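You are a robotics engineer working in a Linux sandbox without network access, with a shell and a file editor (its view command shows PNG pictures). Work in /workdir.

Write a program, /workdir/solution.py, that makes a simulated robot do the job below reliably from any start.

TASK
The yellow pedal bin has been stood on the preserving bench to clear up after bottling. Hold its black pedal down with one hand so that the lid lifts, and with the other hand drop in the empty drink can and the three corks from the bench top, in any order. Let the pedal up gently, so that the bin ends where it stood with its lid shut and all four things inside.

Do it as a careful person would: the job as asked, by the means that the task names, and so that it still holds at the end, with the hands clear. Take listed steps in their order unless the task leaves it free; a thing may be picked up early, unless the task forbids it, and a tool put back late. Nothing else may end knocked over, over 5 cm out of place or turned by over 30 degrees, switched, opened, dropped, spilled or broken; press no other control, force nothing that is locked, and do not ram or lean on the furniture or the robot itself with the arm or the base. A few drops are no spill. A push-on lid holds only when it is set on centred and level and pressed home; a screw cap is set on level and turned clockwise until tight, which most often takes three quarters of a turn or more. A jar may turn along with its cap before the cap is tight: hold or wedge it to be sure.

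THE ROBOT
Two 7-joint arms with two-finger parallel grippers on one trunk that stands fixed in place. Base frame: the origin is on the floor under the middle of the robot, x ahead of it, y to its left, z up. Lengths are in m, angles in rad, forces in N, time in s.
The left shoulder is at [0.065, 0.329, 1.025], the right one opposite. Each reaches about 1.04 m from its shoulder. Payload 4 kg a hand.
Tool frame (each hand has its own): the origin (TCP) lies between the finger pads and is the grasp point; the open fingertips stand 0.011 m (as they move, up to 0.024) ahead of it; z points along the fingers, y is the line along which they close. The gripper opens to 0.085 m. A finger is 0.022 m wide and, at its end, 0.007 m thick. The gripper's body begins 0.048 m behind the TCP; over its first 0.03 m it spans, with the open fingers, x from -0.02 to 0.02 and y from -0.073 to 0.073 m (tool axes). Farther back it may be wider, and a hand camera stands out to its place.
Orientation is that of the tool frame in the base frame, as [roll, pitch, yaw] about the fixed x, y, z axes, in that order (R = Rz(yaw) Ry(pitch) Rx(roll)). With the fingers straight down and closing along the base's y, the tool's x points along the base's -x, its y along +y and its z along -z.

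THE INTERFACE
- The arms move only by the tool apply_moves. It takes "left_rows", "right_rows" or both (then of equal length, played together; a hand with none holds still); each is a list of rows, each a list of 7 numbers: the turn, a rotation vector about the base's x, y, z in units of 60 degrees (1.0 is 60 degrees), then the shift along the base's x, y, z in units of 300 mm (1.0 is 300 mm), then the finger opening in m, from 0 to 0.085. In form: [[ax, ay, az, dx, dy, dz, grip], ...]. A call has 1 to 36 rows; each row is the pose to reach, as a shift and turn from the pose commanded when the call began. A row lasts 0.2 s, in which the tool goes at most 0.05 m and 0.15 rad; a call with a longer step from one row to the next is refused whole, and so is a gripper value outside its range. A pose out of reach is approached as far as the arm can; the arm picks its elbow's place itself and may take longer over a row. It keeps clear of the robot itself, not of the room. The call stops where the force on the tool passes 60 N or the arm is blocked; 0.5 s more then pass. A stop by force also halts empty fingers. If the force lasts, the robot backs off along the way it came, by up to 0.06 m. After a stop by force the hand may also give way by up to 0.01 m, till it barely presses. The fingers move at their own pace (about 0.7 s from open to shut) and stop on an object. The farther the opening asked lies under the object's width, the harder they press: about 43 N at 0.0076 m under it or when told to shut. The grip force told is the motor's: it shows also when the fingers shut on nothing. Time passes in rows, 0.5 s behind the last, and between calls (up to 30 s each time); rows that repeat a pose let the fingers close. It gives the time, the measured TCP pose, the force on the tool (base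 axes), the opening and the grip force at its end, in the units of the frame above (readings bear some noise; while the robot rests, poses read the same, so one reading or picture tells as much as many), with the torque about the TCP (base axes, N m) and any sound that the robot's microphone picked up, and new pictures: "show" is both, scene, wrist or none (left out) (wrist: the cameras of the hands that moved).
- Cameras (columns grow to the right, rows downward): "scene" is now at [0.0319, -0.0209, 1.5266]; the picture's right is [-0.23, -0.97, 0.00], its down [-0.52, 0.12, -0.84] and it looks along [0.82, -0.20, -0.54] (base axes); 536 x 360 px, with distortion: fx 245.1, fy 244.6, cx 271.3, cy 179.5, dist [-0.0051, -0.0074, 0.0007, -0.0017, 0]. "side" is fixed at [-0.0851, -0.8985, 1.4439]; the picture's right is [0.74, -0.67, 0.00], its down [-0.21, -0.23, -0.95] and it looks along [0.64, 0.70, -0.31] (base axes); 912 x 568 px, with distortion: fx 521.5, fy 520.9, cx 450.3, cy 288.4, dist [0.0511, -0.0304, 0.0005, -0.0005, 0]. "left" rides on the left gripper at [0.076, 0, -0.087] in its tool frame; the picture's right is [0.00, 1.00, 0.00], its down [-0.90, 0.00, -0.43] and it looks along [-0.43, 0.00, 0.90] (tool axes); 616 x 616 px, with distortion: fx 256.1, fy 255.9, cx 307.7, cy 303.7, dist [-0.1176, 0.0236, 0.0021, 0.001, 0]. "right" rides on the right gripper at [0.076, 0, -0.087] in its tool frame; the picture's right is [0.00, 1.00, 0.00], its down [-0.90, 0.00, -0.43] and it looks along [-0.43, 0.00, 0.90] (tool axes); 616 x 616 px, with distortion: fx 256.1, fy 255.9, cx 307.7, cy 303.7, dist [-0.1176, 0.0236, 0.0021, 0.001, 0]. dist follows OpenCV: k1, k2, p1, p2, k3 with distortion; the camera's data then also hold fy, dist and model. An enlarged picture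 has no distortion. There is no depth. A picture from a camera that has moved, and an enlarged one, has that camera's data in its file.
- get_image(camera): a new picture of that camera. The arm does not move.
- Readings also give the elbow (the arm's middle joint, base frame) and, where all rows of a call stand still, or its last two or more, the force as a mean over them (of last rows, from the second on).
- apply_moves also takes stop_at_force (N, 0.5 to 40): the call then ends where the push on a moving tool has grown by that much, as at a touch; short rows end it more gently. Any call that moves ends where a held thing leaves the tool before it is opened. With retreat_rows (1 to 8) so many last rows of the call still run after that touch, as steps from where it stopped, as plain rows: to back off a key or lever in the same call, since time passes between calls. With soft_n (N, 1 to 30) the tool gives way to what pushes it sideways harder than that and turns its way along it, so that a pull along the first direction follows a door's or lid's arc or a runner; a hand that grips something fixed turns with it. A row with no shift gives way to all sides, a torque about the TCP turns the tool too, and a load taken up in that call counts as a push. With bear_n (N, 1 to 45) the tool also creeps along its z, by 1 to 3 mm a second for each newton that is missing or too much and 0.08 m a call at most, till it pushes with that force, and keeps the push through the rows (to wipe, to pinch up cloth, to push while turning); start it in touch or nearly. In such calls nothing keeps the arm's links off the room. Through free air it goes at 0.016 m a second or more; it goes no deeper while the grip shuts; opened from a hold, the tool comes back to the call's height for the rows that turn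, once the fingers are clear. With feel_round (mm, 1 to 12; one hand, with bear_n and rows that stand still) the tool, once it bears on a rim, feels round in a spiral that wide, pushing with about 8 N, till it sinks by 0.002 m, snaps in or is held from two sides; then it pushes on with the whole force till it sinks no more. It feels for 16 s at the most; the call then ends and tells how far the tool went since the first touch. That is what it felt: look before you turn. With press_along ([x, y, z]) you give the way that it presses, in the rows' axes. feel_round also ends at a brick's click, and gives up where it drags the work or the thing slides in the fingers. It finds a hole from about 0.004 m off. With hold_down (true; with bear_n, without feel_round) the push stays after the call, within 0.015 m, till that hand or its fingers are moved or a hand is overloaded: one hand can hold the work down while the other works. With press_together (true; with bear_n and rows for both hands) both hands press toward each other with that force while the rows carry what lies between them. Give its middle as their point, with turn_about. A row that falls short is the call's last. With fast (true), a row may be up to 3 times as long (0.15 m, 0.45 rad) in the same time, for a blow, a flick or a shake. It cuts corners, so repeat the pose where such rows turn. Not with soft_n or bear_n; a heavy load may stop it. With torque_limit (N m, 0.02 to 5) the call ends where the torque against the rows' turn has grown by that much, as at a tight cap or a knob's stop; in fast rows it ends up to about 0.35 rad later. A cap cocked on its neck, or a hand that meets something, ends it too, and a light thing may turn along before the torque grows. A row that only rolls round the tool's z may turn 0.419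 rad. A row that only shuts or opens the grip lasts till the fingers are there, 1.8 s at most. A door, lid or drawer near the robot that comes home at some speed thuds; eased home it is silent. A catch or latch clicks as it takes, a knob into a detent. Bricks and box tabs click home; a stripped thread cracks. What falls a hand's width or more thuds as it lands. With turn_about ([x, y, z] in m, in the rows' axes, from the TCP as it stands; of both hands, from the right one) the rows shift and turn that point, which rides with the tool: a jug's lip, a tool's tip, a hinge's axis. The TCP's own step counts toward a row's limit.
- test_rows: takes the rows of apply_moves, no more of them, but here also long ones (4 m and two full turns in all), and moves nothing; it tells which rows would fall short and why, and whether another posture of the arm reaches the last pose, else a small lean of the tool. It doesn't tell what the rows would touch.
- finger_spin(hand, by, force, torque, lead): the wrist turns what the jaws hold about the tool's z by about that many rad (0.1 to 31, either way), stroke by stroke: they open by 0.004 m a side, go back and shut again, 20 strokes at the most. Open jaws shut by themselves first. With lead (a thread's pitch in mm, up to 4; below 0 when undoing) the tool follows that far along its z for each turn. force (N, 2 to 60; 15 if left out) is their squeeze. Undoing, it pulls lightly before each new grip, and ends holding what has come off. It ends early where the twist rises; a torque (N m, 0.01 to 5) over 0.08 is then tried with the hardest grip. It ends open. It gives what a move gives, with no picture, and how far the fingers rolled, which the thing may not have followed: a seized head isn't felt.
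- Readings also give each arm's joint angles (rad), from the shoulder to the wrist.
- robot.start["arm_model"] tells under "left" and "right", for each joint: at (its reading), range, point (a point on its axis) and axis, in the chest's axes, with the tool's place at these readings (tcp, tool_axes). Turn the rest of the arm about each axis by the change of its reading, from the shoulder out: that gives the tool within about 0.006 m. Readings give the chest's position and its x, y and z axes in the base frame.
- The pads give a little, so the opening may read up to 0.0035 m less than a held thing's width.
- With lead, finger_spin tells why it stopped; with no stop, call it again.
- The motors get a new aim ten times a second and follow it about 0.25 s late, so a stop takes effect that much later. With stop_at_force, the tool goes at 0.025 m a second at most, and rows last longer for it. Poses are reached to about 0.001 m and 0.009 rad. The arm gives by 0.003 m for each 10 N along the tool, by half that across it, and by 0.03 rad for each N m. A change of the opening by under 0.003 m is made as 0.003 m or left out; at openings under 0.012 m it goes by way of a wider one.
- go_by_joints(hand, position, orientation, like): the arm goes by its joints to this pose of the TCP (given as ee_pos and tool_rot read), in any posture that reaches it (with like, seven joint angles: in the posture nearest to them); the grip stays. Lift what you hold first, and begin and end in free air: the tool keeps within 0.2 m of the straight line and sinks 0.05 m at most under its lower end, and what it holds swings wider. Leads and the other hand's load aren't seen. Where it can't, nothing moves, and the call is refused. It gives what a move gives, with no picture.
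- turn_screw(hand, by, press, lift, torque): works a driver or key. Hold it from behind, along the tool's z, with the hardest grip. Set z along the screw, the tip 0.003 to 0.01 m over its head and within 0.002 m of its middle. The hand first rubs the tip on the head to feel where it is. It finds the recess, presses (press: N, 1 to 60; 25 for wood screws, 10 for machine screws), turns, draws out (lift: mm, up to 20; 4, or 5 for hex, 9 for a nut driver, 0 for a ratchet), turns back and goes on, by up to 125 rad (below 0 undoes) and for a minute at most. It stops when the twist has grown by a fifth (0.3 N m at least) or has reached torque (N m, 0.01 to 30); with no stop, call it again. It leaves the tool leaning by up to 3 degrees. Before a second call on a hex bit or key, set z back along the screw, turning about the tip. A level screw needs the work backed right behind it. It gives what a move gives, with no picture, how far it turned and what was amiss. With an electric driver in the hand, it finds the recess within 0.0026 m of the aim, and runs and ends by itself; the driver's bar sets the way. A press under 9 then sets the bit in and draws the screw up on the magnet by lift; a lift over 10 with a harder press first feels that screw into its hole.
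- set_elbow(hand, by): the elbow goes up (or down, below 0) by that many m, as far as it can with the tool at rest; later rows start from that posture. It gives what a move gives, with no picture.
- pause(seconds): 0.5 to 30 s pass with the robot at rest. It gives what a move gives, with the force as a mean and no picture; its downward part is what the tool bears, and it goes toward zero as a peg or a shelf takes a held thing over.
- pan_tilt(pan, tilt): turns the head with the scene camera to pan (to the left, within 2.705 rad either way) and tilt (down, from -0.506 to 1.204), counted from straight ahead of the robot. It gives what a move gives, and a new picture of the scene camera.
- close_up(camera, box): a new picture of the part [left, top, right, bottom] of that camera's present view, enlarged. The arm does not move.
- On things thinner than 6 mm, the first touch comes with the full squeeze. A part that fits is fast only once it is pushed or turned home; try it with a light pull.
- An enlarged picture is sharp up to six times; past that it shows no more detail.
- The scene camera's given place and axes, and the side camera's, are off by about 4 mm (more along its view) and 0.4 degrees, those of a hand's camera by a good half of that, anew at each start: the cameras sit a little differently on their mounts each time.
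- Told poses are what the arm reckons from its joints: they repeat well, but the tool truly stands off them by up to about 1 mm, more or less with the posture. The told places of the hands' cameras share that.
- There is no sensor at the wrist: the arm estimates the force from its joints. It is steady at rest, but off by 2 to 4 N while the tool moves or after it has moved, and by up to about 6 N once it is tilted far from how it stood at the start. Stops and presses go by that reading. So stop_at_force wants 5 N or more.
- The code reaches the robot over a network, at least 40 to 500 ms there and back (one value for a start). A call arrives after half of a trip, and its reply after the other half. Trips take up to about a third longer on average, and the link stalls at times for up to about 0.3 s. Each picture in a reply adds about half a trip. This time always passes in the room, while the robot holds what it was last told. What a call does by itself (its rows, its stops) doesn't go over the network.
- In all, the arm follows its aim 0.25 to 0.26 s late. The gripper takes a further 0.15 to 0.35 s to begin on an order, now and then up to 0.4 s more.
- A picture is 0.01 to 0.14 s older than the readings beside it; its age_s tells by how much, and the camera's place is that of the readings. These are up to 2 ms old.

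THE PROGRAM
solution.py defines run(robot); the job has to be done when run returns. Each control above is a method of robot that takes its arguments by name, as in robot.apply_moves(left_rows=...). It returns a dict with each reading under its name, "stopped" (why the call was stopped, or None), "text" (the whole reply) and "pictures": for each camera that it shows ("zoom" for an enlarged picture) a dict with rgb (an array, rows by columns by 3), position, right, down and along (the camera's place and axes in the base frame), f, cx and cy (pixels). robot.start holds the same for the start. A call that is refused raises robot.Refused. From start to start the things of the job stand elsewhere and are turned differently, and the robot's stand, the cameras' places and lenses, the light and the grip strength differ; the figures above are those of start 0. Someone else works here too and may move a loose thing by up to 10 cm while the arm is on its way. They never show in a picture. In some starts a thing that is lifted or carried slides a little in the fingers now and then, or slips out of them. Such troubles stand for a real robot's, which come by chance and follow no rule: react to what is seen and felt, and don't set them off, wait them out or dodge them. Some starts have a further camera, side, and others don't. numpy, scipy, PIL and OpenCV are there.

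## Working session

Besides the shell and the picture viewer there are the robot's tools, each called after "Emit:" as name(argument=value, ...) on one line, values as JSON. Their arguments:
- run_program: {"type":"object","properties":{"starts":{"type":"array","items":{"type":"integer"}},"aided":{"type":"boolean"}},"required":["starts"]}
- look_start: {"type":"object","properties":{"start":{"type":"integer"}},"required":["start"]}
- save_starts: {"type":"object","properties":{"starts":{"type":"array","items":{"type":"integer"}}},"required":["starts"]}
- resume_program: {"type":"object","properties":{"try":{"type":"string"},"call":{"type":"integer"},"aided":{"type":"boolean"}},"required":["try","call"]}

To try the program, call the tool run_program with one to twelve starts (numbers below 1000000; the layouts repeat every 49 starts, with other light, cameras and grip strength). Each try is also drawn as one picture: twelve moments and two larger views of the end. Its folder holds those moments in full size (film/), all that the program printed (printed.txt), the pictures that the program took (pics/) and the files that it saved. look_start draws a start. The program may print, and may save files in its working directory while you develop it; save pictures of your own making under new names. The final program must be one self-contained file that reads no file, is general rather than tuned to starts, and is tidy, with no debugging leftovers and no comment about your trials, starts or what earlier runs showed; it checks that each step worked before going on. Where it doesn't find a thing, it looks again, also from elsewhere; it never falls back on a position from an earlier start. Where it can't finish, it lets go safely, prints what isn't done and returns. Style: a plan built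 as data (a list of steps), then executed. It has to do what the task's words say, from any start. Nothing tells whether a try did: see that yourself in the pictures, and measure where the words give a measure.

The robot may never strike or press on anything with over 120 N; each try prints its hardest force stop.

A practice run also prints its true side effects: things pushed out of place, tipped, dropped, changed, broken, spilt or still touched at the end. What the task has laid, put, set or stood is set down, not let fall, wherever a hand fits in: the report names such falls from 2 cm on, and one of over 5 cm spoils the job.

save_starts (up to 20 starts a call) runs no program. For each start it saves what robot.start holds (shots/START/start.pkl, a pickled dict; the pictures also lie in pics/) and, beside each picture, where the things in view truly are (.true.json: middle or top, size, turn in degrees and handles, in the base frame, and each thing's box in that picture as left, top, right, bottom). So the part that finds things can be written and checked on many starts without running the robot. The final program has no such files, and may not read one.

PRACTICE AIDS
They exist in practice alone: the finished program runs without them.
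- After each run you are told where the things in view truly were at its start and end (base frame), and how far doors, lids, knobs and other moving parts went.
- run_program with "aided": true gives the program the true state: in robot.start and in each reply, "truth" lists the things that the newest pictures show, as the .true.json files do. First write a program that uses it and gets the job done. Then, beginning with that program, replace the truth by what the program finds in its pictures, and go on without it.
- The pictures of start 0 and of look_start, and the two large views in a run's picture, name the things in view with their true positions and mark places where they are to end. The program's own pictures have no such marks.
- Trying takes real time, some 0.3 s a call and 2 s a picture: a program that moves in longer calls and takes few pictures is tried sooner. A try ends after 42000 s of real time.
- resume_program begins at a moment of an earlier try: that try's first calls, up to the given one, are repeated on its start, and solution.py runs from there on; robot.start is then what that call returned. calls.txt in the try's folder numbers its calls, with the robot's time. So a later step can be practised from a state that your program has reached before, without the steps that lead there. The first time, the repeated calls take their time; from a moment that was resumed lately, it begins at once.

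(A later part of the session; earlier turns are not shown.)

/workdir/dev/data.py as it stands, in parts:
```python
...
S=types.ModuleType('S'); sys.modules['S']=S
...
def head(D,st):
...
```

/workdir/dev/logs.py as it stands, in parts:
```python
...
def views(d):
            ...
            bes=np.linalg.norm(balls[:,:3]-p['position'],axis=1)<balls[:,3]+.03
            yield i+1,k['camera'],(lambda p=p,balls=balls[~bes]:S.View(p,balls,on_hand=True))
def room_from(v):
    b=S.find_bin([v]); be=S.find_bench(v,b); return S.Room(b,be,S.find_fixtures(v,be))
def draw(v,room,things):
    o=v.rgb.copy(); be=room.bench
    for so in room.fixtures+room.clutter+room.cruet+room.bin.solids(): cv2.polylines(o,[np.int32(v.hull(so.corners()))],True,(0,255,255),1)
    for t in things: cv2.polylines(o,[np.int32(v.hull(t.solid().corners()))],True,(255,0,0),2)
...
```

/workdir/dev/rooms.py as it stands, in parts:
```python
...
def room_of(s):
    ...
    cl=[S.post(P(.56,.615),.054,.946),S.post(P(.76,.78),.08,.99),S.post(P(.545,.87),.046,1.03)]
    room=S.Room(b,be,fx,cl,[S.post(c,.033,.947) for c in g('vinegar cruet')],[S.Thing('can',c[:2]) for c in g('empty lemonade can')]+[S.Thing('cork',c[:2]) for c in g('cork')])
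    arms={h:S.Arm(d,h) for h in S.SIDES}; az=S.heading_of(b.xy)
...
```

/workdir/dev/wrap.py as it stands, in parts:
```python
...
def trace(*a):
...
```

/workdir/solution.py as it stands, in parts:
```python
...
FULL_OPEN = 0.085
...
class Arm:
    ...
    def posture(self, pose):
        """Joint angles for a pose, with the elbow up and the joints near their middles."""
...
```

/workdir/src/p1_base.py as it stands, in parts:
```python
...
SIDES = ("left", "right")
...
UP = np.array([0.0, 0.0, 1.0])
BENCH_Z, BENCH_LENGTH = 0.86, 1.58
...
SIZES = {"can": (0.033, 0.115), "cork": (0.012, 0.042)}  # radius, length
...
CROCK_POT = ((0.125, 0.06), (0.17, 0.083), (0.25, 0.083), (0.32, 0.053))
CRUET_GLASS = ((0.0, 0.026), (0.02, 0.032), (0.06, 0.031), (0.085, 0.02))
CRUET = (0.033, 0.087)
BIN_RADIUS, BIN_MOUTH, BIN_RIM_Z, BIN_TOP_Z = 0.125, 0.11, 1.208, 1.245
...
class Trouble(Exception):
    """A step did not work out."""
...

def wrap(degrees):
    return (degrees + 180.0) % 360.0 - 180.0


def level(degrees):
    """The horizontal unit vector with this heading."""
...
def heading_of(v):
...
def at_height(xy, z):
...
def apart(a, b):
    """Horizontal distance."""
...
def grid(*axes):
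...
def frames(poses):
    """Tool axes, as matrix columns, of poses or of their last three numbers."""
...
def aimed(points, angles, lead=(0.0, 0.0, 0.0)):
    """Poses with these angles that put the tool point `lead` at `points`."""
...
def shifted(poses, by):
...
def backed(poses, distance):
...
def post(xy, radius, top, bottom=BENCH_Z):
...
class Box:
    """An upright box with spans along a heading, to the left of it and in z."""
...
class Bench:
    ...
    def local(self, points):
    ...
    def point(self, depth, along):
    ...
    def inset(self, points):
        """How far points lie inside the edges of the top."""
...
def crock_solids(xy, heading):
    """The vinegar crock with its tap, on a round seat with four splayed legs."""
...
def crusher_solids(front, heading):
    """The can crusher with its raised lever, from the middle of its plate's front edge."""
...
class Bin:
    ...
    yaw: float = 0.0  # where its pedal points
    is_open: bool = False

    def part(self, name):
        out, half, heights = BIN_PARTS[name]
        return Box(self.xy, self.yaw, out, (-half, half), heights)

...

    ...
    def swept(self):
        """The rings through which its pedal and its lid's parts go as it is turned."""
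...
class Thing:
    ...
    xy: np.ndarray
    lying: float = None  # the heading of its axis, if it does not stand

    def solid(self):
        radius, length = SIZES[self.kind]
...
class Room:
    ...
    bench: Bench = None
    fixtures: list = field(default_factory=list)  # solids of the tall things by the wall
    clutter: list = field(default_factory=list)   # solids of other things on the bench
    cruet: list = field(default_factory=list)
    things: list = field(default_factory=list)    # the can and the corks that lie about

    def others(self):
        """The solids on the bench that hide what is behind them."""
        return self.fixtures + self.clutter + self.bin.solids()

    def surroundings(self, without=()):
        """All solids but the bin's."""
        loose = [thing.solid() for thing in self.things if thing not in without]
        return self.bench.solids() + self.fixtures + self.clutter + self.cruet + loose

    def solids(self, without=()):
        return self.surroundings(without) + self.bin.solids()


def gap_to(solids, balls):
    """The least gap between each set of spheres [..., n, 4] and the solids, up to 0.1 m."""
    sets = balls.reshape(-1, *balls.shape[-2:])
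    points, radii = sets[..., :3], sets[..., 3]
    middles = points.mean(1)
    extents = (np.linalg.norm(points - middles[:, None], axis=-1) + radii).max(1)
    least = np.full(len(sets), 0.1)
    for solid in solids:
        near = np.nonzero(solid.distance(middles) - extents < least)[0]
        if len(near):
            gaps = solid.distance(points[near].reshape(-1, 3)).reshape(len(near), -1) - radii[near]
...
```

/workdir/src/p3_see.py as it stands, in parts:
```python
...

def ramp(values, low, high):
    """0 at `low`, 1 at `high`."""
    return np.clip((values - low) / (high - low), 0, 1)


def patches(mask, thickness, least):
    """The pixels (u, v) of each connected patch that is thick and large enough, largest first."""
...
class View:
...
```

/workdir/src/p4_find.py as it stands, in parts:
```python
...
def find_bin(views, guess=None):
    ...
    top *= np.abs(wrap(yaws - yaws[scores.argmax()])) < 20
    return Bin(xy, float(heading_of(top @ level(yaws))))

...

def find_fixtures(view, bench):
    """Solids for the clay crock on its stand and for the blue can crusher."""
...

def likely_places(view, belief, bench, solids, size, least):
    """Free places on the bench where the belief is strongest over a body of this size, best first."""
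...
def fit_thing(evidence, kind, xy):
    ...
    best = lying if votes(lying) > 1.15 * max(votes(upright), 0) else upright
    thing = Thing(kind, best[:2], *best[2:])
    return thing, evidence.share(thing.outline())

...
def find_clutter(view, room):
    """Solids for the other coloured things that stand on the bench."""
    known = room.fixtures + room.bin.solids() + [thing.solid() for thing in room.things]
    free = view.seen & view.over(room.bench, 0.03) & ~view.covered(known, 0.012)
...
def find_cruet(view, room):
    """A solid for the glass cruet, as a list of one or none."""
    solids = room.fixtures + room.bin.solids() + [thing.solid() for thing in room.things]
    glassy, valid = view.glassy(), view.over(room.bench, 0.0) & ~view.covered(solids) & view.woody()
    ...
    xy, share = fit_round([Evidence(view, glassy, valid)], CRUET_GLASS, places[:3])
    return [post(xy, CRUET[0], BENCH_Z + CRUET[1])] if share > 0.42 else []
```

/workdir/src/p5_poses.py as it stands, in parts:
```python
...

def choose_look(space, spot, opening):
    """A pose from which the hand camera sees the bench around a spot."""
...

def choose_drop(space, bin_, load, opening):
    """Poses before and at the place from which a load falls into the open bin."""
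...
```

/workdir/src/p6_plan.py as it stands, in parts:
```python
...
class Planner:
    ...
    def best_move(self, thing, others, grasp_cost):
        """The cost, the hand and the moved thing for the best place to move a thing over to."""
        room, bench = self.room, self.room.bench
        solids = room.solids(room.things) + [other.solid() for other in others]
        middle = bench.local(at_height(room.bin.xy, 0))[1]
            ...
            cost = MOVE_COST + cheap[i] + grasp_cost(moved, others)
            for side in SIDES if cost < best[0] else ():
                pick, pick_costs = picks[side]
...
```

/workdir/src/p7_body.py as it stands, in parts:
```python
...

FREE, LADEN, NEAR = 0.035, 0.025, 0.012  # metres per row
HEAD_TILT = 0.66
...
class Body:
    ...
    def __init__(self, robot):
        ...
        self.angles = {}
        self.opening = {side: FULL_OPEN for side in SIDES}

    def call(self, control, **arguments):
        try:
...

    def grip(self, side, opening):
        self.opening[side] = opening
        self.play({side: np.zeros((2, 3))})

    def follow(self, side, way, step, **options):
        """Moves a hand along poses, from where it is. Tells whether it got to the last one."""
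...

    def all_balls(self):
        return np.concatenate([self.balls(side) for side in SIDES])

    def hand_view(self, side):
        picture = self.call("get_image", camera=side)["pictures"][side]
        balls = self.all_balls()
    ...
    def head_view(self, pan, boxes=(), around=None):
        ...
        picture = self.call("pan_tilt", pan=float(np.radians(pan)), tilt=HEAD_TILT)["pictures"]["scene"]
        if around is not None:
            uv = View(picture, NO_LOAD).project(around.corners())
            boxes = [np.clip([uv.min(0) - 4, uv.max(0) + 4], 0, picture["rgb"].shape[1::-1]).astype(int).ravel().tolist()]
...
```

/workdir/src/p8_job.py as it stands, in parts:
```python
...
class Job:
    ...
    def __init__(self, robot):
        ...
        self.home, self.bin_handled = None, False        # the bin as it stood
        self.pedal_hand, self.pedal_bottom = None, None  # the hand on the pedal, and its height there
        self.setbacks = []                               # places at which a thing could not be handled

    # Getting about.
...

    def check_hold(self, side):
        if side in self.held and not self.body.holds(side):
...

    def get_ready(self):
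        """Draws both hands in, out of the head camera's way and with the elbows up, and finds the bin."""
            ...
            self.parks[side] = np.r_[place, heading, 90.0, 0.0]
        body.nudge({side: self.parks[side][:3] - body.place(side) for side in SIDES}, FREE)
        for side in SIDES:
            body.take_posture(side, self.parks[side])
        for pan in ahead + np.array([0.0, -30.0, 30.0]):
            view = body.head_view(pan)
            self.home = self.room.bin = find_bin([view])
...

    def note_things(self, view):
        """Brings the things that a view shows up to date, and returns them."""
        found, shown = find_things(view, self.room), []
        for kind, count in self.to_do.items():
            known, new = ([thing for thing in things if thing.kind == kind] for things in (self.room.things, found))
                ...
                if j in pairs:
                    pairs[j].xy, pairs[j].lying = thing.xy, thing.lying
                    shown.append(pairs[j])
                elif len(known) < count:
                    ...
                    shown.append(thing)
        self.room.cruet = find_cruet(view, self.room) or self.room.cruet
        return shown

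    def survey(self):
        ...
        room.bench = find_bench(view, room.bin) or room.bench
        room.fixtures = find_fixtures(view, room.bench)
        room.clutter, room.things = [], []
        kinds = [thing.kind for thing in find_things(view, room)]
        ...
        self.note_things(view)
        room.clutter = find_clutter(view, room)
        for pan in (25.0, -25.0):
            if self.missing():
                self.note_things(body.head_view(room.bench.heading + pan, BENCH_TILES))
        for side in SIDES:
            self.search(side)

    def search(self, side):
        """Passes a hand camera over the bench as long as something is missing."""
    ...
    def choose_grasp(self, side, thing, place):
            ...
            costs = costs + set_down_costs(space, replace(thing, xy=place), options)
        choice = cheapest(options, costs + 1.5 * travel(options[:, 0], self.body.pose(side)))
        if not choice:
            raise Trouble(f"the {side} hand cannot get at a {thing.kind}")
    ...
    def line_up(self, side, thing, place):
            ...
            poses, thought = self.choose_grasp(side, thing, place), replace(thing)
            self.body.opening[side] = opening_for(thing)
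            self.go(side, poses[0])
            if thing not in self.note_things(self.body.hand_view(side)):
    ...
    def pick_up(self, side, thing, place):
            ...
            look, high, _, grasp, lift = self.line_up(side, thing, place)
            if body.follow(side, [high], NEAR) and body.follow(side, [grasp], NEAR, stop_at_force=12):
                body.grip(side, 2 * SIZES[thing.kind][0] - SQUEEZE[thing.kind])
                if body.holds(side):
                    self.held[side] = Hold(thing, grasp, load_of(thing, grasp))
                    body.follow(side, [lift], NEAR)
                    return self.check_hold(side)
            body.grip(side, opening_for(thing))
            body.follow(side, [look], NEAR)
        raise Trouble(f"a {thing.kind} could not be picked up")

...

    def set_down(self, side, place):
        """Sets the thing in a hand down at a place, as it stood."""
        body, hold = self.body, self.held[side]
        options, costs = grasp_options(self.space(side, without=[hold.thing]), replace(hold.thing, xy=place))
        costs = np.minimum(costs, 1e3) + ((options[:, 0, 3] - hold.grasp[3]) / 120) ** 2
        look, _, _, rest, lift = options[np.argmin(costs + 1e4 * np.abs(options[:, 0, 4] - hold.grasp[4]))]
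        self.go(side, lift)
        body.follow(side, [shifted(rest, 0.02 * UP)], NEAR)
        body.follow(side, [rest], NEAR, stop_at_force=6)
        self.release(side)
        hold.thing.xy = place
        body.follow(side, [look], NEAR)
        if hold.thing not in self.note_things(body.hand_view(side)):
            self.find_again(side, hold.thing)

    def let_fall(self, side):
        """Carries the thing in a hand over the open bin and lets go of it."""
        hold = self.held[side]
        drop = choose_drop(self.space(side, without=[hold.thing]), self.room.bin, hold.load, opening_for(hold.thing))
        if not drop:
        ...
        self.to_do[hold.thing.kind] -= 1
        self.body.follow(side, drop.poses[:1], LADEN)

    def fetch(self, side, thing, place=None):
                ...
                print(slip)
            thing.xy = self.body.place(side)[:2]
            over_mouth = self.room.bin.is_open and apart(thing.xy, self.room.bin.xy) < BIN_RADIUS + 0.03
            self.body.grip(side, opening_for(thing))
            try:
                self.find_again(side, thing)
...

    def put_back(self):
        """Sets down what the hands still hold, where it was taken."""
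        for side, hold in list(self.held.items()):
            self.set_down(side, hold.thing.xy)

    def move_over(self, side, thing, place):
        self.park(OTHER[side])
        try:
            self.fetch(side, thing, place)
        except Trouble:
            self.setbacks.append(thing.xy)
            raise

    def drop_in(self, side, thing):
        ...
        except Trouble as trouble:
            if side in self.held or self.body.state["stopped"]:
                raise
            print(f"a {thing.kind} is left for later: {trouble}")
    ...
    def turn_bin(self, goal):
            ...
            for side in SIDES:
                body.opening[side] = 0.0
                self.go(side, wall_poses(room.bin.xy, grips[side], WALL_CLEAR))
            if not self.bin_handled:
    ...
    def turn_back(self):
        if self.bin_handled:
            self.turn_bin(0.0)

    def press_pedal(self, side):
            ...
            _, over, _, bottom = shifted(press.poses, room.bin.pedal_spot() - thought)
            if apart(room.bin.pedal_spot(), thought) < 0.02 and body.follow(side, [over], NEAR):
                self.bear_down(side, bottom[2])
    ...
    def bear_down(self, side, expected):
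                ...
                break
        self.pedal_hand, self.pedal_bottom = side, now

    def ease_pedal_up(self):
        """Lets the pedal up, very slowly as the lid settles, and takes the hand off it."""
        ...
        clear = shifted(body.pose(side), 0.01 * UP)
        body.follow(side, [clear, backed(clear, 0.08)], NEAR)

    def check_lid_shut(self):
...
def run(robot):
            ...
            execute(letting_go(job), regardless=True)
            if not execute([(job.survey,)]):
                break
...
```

```bash
cd /workdir && python3 - <<'E'
def edit(p, *pairs):
    s=open(p).read()
    for a,b in pairs:
        assert s.count(a)==1,(p,a,s.count(a))
        s=s.replace(a,b)
    open(p,'w').write(s)
def between(p,a,b):
    s=open(p).read(); i=s.index(a); return s[i:s.index(b,i)] if b else s[i:]

edit('src/p1_base.py',
('''    is_open: bool = False

''','''    is_open: bool = False
    rough: bool = True  # placed by the head camera alone

'''),
('''    lying: float = None  # the heading of its axis, if it does not stand
''','''    lying: float = None  # the heading of its axis, if it does not stand
    rough: bool = True   # placed by the head camera
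'''),
('''    fixtures: list = field(default_factory=list)  # solids of the tall things by the wall
    clutter: list = field(default_factory=list)   # solids of other things on the bench
    cruet: list = field(default_factory=list)
    things: list = field(default_factory=list)    # the can and the corks that lie about

''','''    crock: list = field(default_factory=list)  # this and the next three are lists of solids
    crusher: list = field(default_factory=list)
    clutter: list = field(default_factory=list)
    cruet: list = field(default_factory=list)
    things: list = field(default_factory=list)  # the can and the corks that lie about

'''),
('''        return self.fixtures + self.clutter + self.bin.solids()
''','''        return self.crock + self.crusher + self.clutter + self.bin.solids()
'''),
('''self.bench.solids() + self.fixtures + self.clutter + self.cruet + loose''','''self.bench.solids() + self.crock + self.crusher + self.clutter + self.cruet + loose'''),
('''        return self.surroundings(without) + self.bin.solids()
''','''        return self.surroundings(without) + self.bin.solids()

    def free_places(self, thing, solids):
        """Places near the bench's front to set a thing down, with costs for distance and closeness; best first."""
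        bench = self.bench
        middle = bench.local(at_height(self.bin.xy, 0))[1]
        places = bench.point(*grid(bench.front + np.arange(0.07, 0.24, 0.04), middle + np.arange(-0.6, 0.6, 0.04)).T)
        probes = np.c_[places + 0.03 * UP, np.full(len(places), SIZES[thing.kind][0])][:, None]
        gaps = gap_to(solids + self.bin.swept(), probes)
        costs = 1.5 * apart(places, thing.xy) + ramp(gaps, 0.09, 0.03) + 0.3 * ramp(bench.inset(places), 0.15, 0.07)
        free = (gaps > 0.05) & (bench.inset(places) > 0.06)
        return sorted(zip(places[free, :2], costs[free]), key=lambda place: place[1])
'''),
('''def wrap(degrees):''','''def ramp(values, low, high):
    """0 at `low`, 1 at `high`."""
    return np.clip((values - low) / (high - low), 0, 1)


def wrap(degrees):'''),
('''CRUET_GLASS = ((0.0, 0.026), (0.02, 0.032), (0.06, 0.031), (0.085, 0.02))''','''CRUET_GLASS = ((0.004, 0.027), (0.025, 0.032), (0.066, 0.031), (0.092, 0.022))'''),
('''CRUET = (0.033, 0.087)''','''CRUET = (0.035, 0.09)'''),
)
edit('src/p3_see.py',('''def ramp(values, low, high):
    """0 at `low`, 1 at `high`."""
    return np.clip((values - low) / (high - low), 0, 1)


''',''))
p='src/p4_find.py'
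edit(p,(between(p,'def find_fixtures(','def likely_places('),'''def find_crock(views, room):
    """Solids for the clay crock on its stand, or none unless most of it shows."""
    starts = [xy for view in views for xy in spot_round(view, view.clay(), CROCK_POT)
              if room.bench.inset(at_height(xy, 0)) > 0]
    xy, share = fit_round([Evidence(view, view.clay(), view.bin_yellow() < 0.5) for view in views], CROCK_POT, starts)
    trace("crock", xy, share)
    return crock_solids(xy, room.bench.heading) if share > 0.45 else []


def find_crusher(view, room):
    """Solids for the can crusher, known by its blue plate; or none."""
    bench = room.bench
    for uv in patches(view.blue() & view.seen, 2, 60)[:1]:
        points = view.on_plane(uv, BENCH_Z + 0.01)
        depth, along = bench.local(points[bench.inset(points) > 0.08])
        if len(depth) > 60:
            front = bench.point(np.percentile(depth, 1), np.percentile(along, (2, 98)).mean())
            return crusher_solids(front, bench.heading)
    return []


'''),
('known = room.fixtures + room.bin','known = room.crock + room.crusher + room.bin'),
('solids = room.fixtures + room.bin','solids = room.crock + room.crusher + room.bin'),
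('''    return [post(xy, CRUET[0]''','''    trace("cruet", xy, share)
    return [post(xy, CRUET[0]'''),
('''    thing = Thing(kind, best[:2], *best[2:])
''','''    thing = Thing(kind, best[:2], *best[2:], rough=not evidence.view.on_hand)
'''),
('''    return Bin(xy, float(heading_of(top @ level(yaws))))''','''    return Bin(xy, float(heading_of(top @ level(yaws))), rough=not any(view.on_hand for view in views))'''),
)
p='src/p5_poses.py'
edit(p,(between(p,'def choose_look(','def choose_drop('),'''def choose_look(space, spot, opening, distances=(0.2, 0.26), pitch=70.0):
    """A pose from which the hand camera sees the bench around a spot, at about this pitch."""
    bearing = space.arm.bearing(spot)
    angles = grid(bearing + np.arange(-60.0, 61.0, 15.0), (20, 35, 50, 65, 80), [0])
    options = np.concatenate([aimed(spot, angles, (0, 0, ahead)) for ahead in distances])[:, None]
    return cheapest(options, space.costs(options, opening) + ((options[:, 0, 4] - pitch) / 40) ** 2
                    + ((options[:, 0, 3] - bearing) / 80) ** 2)


'''))
p='src/p6_plan.py'
edit(p,(between(p,'        room, bench = self.room, self.room.bench\n','            for side in SIDES if cost'),'''        room = self.room
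        solids = room.solids(room.things) + [other.solid() for other in others]
        picks = {side: grasp_options(self.space(side, solids), thing) for side in SIDES}
        best = (np.inf, None, None)
        for place, place_cost in room.free_places(thing, solids):
            if MOVE_COST + place_cost >= best[0]:
                break
            moved = replace(thing, xy=place)
            cost = MOVE_COST + place_cost + grasp_cost(moved, others)
'''))
p='src/p7_body.py'
edit(p,
('FREE, LADEN, NEAR = 0.035, 0.025, 0.012  # metres per row','FREE, NEAR = 0.025, 0.012  # metres per row'),
('''        self.opening = {side: FULL_OPEN for side in SIDES}
''','''        self.opening = {side: FULL_OPEN for side in SIDES}
        self.head_shift = np.zeros(3)  # what is known of the error in the head camera's place
'''),
(between(p,'    def follow(','    def all_balls('),'''    def reckon(self, side, way):
        """Notes how far along some poses a hand has got. Tells whether that is to their end."""
        now = Rotation.from_euler("xyz", self.read(side, "tool_rot"))
        misses = (np.linalg.norm(way[:, :3] - self.place(side), axis=1)
                  + 0.1 * (Rotation.from_matrix(frames(way)) * now.inv()).magnitude())
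        arrived = misses[-1] < 0.012 and not self.state["stopped"]
        self.angles[side] = way[-1 if arrived else misses.argmin(), 3:]
        return arrived

    def glide(self, side, goal, step, **options):
        """Moves a hand a short way in a straight line. Tells whether it got there."""
        start, now = self.pose(side), Rotation.from_euler("xyz", self.read(side, "tool_rot"))
        count = max(np.linalg.norm(goal[:3] - start[:3]) / step, np.linalg.norm(goal[3:] - start[3:]) / 5.0)
        way = between(start, goal, int(count) + 2)
        turns = (Rotation.from_matrix(frames(way[1:])) * now.inv()).as_rotvec()
        self.play({side: way[1:, :3] - start[:3]}, {side: turns}, **options)
        return self.reckon(side, way)

    def take_posture(self, side, pose):
        """Goes to a pose by the joints, into the posture in which the arm is worked."""
        self.call("go_by_joints", hand=side, position=pose[:3].tolist(),
                  orientation=Rotation.from_matrix(frames(pose)).as_euler("xyz").tolist(),
                  like=self.arms[side].posture(pose).tolist())

    def hop(self, side, goal):
        """Goes to a pose by the joints, or in a straight line if that is refused. Tells whether it got there."""
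        way = between(self.pose(side), goal, 20)
        try:
            self.take_posture(side, goal)
        except Trouble as trouble:
            trace("hop", trouble)
            return self.glide(side, goal, FREE)
        return self.reckon(side, way)

'''),
('''    def grip(self, side, opening):
        self.opening[side] = opening
        self.play({side: np.zeros((2, 3))})
''','''    def grip(self, side, opening):
        if opening != self.opening[side]:
            self.opening[side] = opening
            self.play({side: np.zeros((2, 3))})
'''),
('''    def hand_view(self, side):
''','''    def hand_view(self, side, from_near=True):
'''),
('''on_hand=True)''','''on_hand=from_near)'''),
('''        if around is not None:
''','''        picture = {**picture, "position": picture["position"] + self.head_shift}
        if around is not None:
'''),
)
p='src/p8_job.py'
edit(p,
('''        self.pedal_hand, self.pedal_bottom = None, None  # the hand on the pedal, and its height there
        self.setbacks = []                               # places at which a thing could not be handled
''','''        self.pedal_hand = None                           # the hand on the pedal
        self.pedal_bottom, self.pedal_force = None, None  # its height there, and the force that it reads
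        self.setbacks = []                               # places at which a thing could not be handled
        self.failed_grasps = []
'''),
(between(p,'    def check_hold(','    def get_ready('),'''    def checked(self, side, arrived):
        """Passes on whether a hand has arrived, after seeing to the pedal and to what the hand holds."""
        self.keep_pedal_down()
        if side in self.held and not self.body.holds(side):
            raise Slipped(f"a {self.held.pop(side).thing.kind} has slipped out of the fingers")
        return arrived

    def glide(self, side, pose, **options):
        return self.checked(side, self.body.glide(side, pose, NEAR, **options))

    def go(self, side, pose, without=()):
        """Takes a hand, with what it holds, to a pose by a clear way."""
        body, hold = self.body, self.held.get(side)
        load, without = (hold.load, [hold.thing]) if hold else (NO_LOAD, without)
        space, opening = self.space(side, without=without), body.opening[side]
        start = body.pose(side)
        for goal in space.route(start, pose, opening, load, self.room.bench):
            while travel(start, goal) > 0.002:
                start = space.hop(body.read(side, "joint angles"), start, goal, opening, load)
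                if not self.checked(side, body.hop(side, start)):
                    raise Trouble(f"the {side} arm did not get to where it was sent")

    def park(self, *sides):
        """Draws hands in to their shoulders, unless they hold something or are on the pedal."""
        for side in sides or SIDES:
            if side != self.pedal_hand and side not in self.held:
                self.go(side, self.parks[side])

'''),
('''            body.take_posture(side, self.parks[side])
''','''            body.take_posture(side, self.parks[side])
            body.angles[side] = self.parks[side][3:]
'''),
('''body.place(side) for side in SIDES}, FREE)''','''body.place(side) for side in SIDES}, 0.035)'''),
('''    def note_things(self, view):
        """Brings the things that a view shows up to date, and returns them."""
        found, shown = find_things(view, self.room), []
''','''    def correct_head(self, view, found):
        """Shifts all that the head camera has placed by its error, as a hand camera shows it."""
        room = self.room
        errors = [new.xy - old.xy for new in sorted(found, key=lambda thing: apart(thing.xy, view.origin))
                  for old in room.things if old.rough and old.kind == new.kind and new.lying is old.lying is None
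                  and apart(new.xy, old.xy) < 0.028]
        for error in errors[:1]:
            trace("head error", error)
            self.body.head_shift[:2] += error
            for solid in room.crock + room.crusher + room.clutter + room.cruet:
                solid.centre[:2] += error
            for thing in [room.bin, *room.things]:
                thing.xy = thing.xy + error * thing.rough

    def note_things(self, view):
        """Brings the things that a view shows up to date, and returns them."""
        found, shown = find_things(view, self.room), []
        if view.on_hand:
            self.correct_head(view, found)
'''),
('''pairs[j].xy, pairs[j].lying = thing.xy, thing.lying
''','''pairs[j].xy, pairs[j].lying, pairs[j].rough = thing.xy, thing.lying, thing.rough
'''),
('''        self.room.cruet = find_cruet(view, self.room) or self.room.cruet
''',''),
('''        room.fixtures = find_fixtures(view, room.bench)
''','''        room.crock = find_crock([view], room) or room.crock
        room.crusher = find_crusher(view, room) or room.crusher
'''),
('''        room.clutter = find_clutter(view, room)
''','''        room.clutter = find_clutter(view, room)
        room.cruet = find_cruet(view, room) or room.cruet
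        for side in SIDES:
            if not (room.crock and room.crusher and room.cruet):
                self.overlook(side, view)
'''),
('''    def search(self, side):''','''    def overlook(self, side, head_view):
        """Looks over the bench with a hand camera, from high up, for what is hidden from the head."""
        body, room, bench = self.body, self.room, self.room.bench
        unknown = Box((0, 0), bench.heading, (bench.front + 0.15, 3), (-3, 3), (0, BIN_RIM_Z))
        spot = bench.point(bench.front + 0.25, bench.local(body.arms[side].shoulder)[1]) + 0.1 * UP
        space = self.space(side, room.solids() + [unknown])
        pose = choose_look(space, spot, body.opening[side], (0.36, 0.42, 0.48), 40.0)
        if not pose:
            return
        self.go(side, pose.poses[0])
        view = body.hand_view(side, from_near=False)
        bin_ = find_bin([view], room.bin)
        if bin_ and apart(bin_.xy, room.bin.xy) < 0.028:
            view.origin[:2] += room.bin.xy - bin_.xy
        room.crock = room.crock or find_crock([head_view, view], room)
        room.crusher = room.crusher or find_crusher(view, room)
        room.cruet = room.cruet or find_cruet(view, room)
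        self.park(side)

    def search(self, side):'''),
('''        choice = cheapest(options, costs + 1.5 * travel(options[:, 0], self.body.pose(side)))
''','''        for failed in self.failed_grasps:
            costs = costs + 3.0 * ramp(travel(options[:, 3], failed), 0.13, 0.03)
        choice = cheapest(options, costs + 1.5 * travel(options[:, 0], self.body.pose(side)))
'''),
('''            self.body.opening[side] = opening_for(thing)
''','''            self.body.grip(side, opening_for(thing))
'''),
('''            if body.follow(side, [high], NEAR) and body.follow(side, [grasp], NEAR, stop_at_force=12):
''','''            if self.glide(side, high) and self.glide(side, grasp, stop_at_force=12):
'''),
('''                    body.follow(side, [lift], NEAR)
                    return self.check_hold(side)
            body.grip(side, opening_for(thing))
            body.follow(side, [look], NEAR)
''','''                    self.glide(side, lift)
                    return
            self.failed_grasps.append(grasp)
            body.grip(side, opening_for(thing))
            self.glide(side, look)
'''),
(between(p,'    def set_down(','    def let_fall('),'''    def set_down(self, side, place):
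        """Sets the thing in a hand down at a place, as it stood."""
        body, hold = self.body, self.held[side]
        options, costs = grasp_options(self.space(side, without=[hold.thing]), replace(hold.thing, xy=place))
        costs = costs + ((options[:, 0, 3] - hold.grasp[3]) / 120) ** 2
        choice = cheapest(options, np.where(np.abs(options[:, 0, 4] - hold.grasp[4]) < 4, costs, np.inf))
        if not choice:
            raise Trouble(f"there is no room to set a {hold.thing.kind} down")
        look, _, _, rest, lift = choice.poses
        self.go(side, lift)
        self.glide(side, shifted(rest, 0.02 * UP))
        self.glide(side, rest, stop_at_force=6)
        self.release(side)
        hold.thing.xy, hold.thing.rough = place, False
        self.glide(side, look)
        if hold.thing not in self.note_things(body.hand_view(side)):
            self.find_again(side, hold.thing)

'''),
('''        self.body.follow(side, drop.poses[:1], LADEN)
''','''        self.glide(side, drop.poses[0])
'''),
('''            thing.xy = self.body.place(side)[:2]
''','''            thing.xy, thing.rough = self.body.place(side)[:2], False
'''),
(between(p,'    def put_back(','    def move_over('),'''    def put_back(self):
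        """Sets down what the hands still hold, where it was taken or else at a free place."""
        for side, hold in list(self.held.items()):
            free = self.room.free_places(hold.thing, self.room.solids([hold.thing]))
            for place in [hold.thing.xy] + [place for place, _ in free[:20]]:
                try:
                    return self.set_down(side, place)
                except Trouble:
                    if side not in self.held:
                        raise
            raise Trouble(f"a {hold.thing.kind} could not be set down")

'''),
('''            if side in self.held or self.body.state["stopped"]:
''','''            if side in self.held:
'''),
('''                body.opening[side] = 0.0
                self.go(side, wall''','''                body.grip(side, 0.0)
                self.go(side, wall'''),
('''            body.opening[side] = 0.0
            self.go(side, press''','''            body.grip(side, 0.0)
            self.go(side, press'''),
('''body.follow(side, [over], NEAR):''','''self.glide(side, over):'''),
('''        self.pedal_hand, self.pedal_bottom = side, now

''','''        self.pedal_hand, self.pedal_bottom, self.pedal_force = side, now, unloaded + force

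    def keep_pedal_down(self):
        """Presses again if the push on the pedal has let up, as it does whenever a move is stopped."""
        body, side = self.body, self.pedal_hand
        for _ in range(8 if side else 0):
            height, force = body.place(side)[2] - self.pedal_bottom, body.read(side, "wrist_force")[2]
            if height < -0.006 or height < 0.002 and force > self.pedal_force - 6.0:
                return
            body.nudge({side: -0.004 * UP}, 0.0017)
            trace("again", height, force)

'''),
('''        body.follow(side, [clear, backed(clear, 0.08)], NEAR)
''','''        self.glide(side, clear)
        self.glide(side, backed(clear, 0.08))
'''),
('''            if not execute([(job.survey,)]):''','''            if job.held or not execute([(job.survey,)]):'''),
('''        if self.bin_handled:
            self.turn_bin(0.0)''','''        if self.bin_handled and not self.held:
            self.turn_bin(0.0)'''),
)
edit('dev/rooms.py',("room=S.Room(b,be,fx,cl,","room=S.Room(b,be,fx[:8],fx[8:],cl,"))
edit('dev/logs.py',("return S.Room(b,be,S.find_fixtures(v,be))","r=S.Room(b,be); r.crock=S.find_crock([v],r); r.crusher=S.find_crusher(v,r); return r"),("room.fixtures+","room.crock+room.crusher+"))
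E
grep -n "follow\|LADEN\|fixtures\|check_hold" src/*.py; ./build.sh dev; python3 -m pyflakes solution.py 2>/dev/null | head
```

```text
src/p5_poses.py:11:STROKE_YIELD = 0.9     # the share of a stroke that the bin follows
1882 solution.py
```

```bash
cd /workdir && ls && wc -l src/*.py && cat build.sh && cat dev/wrap.py
```

```text
__pycache__
build.sh
dev
dev_common.py
pics
runs
shots
solution.py
src
src_bak1
src_bak2
start0
starts.txt
view
  339 src/p1_base.py
  123 src/p2_arm.py
  204 src/p3_see.py
  208 src/p4_find.py
  231 src/p5_poses.py
  108 src/p6_plan.py
  114 src/p7_body.py
  530 src/p8_job.py
 1857 total
#!/bin/bash
# ./build.sh [dev]  -> solution.py (dev: with trace lines and the call recorder)
cd /workdir
if [ "$1" = dev ]; then cat src/p*.py dev/wrap.py > solution.py; else cat src/p*.py | grep -v '^ *trace(' > solution.py; fi
python3 -m py_compile solution.py && wc -l solution.py


import pickle as _pickle, traceback as _tb, time as _time
_run = run
def trace(*a):
    with open('trace.txt', 'a') as f: print(*a, file=f)
class _Rec:
    def __init__(s, r): s._r, s.start, s.Refused, s.log = r, r.start, r.Refused, []
    def __getattr__(s, name):
        def f(**kw):
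            try: out = getattr(s._r, name)(**kw)
            except s._r.Refused as e:
                s.log.append((name, kw, str(e))); raise
            s.log.append((name, kw, out))
            heard = [l for l in out.get('text', '').splitlines() if 'heard' in l]
            if out.get('stopped') or heard: trace('   [', len(s.log), name, out.get('time'), out.get('stopped'), heard, ']')
            return out
        return f
def run(robot):
    np.set_printoptions(precision=3, suppress=True, linewidth=200)
    rec = _Rec(robot); t0 = _time.time(); c0 = _time.process_time()
    try: _run(rec)
    except Exception: print(_tb.format_exc())
    print('real', round(_time.time() - t0), 'cpu', round(_time.process_time() - c0), 'calls', len(rec.log))
    _pickle.dump((dict(robot.start), rec.log), open('log.pkl', 'wb'))
```

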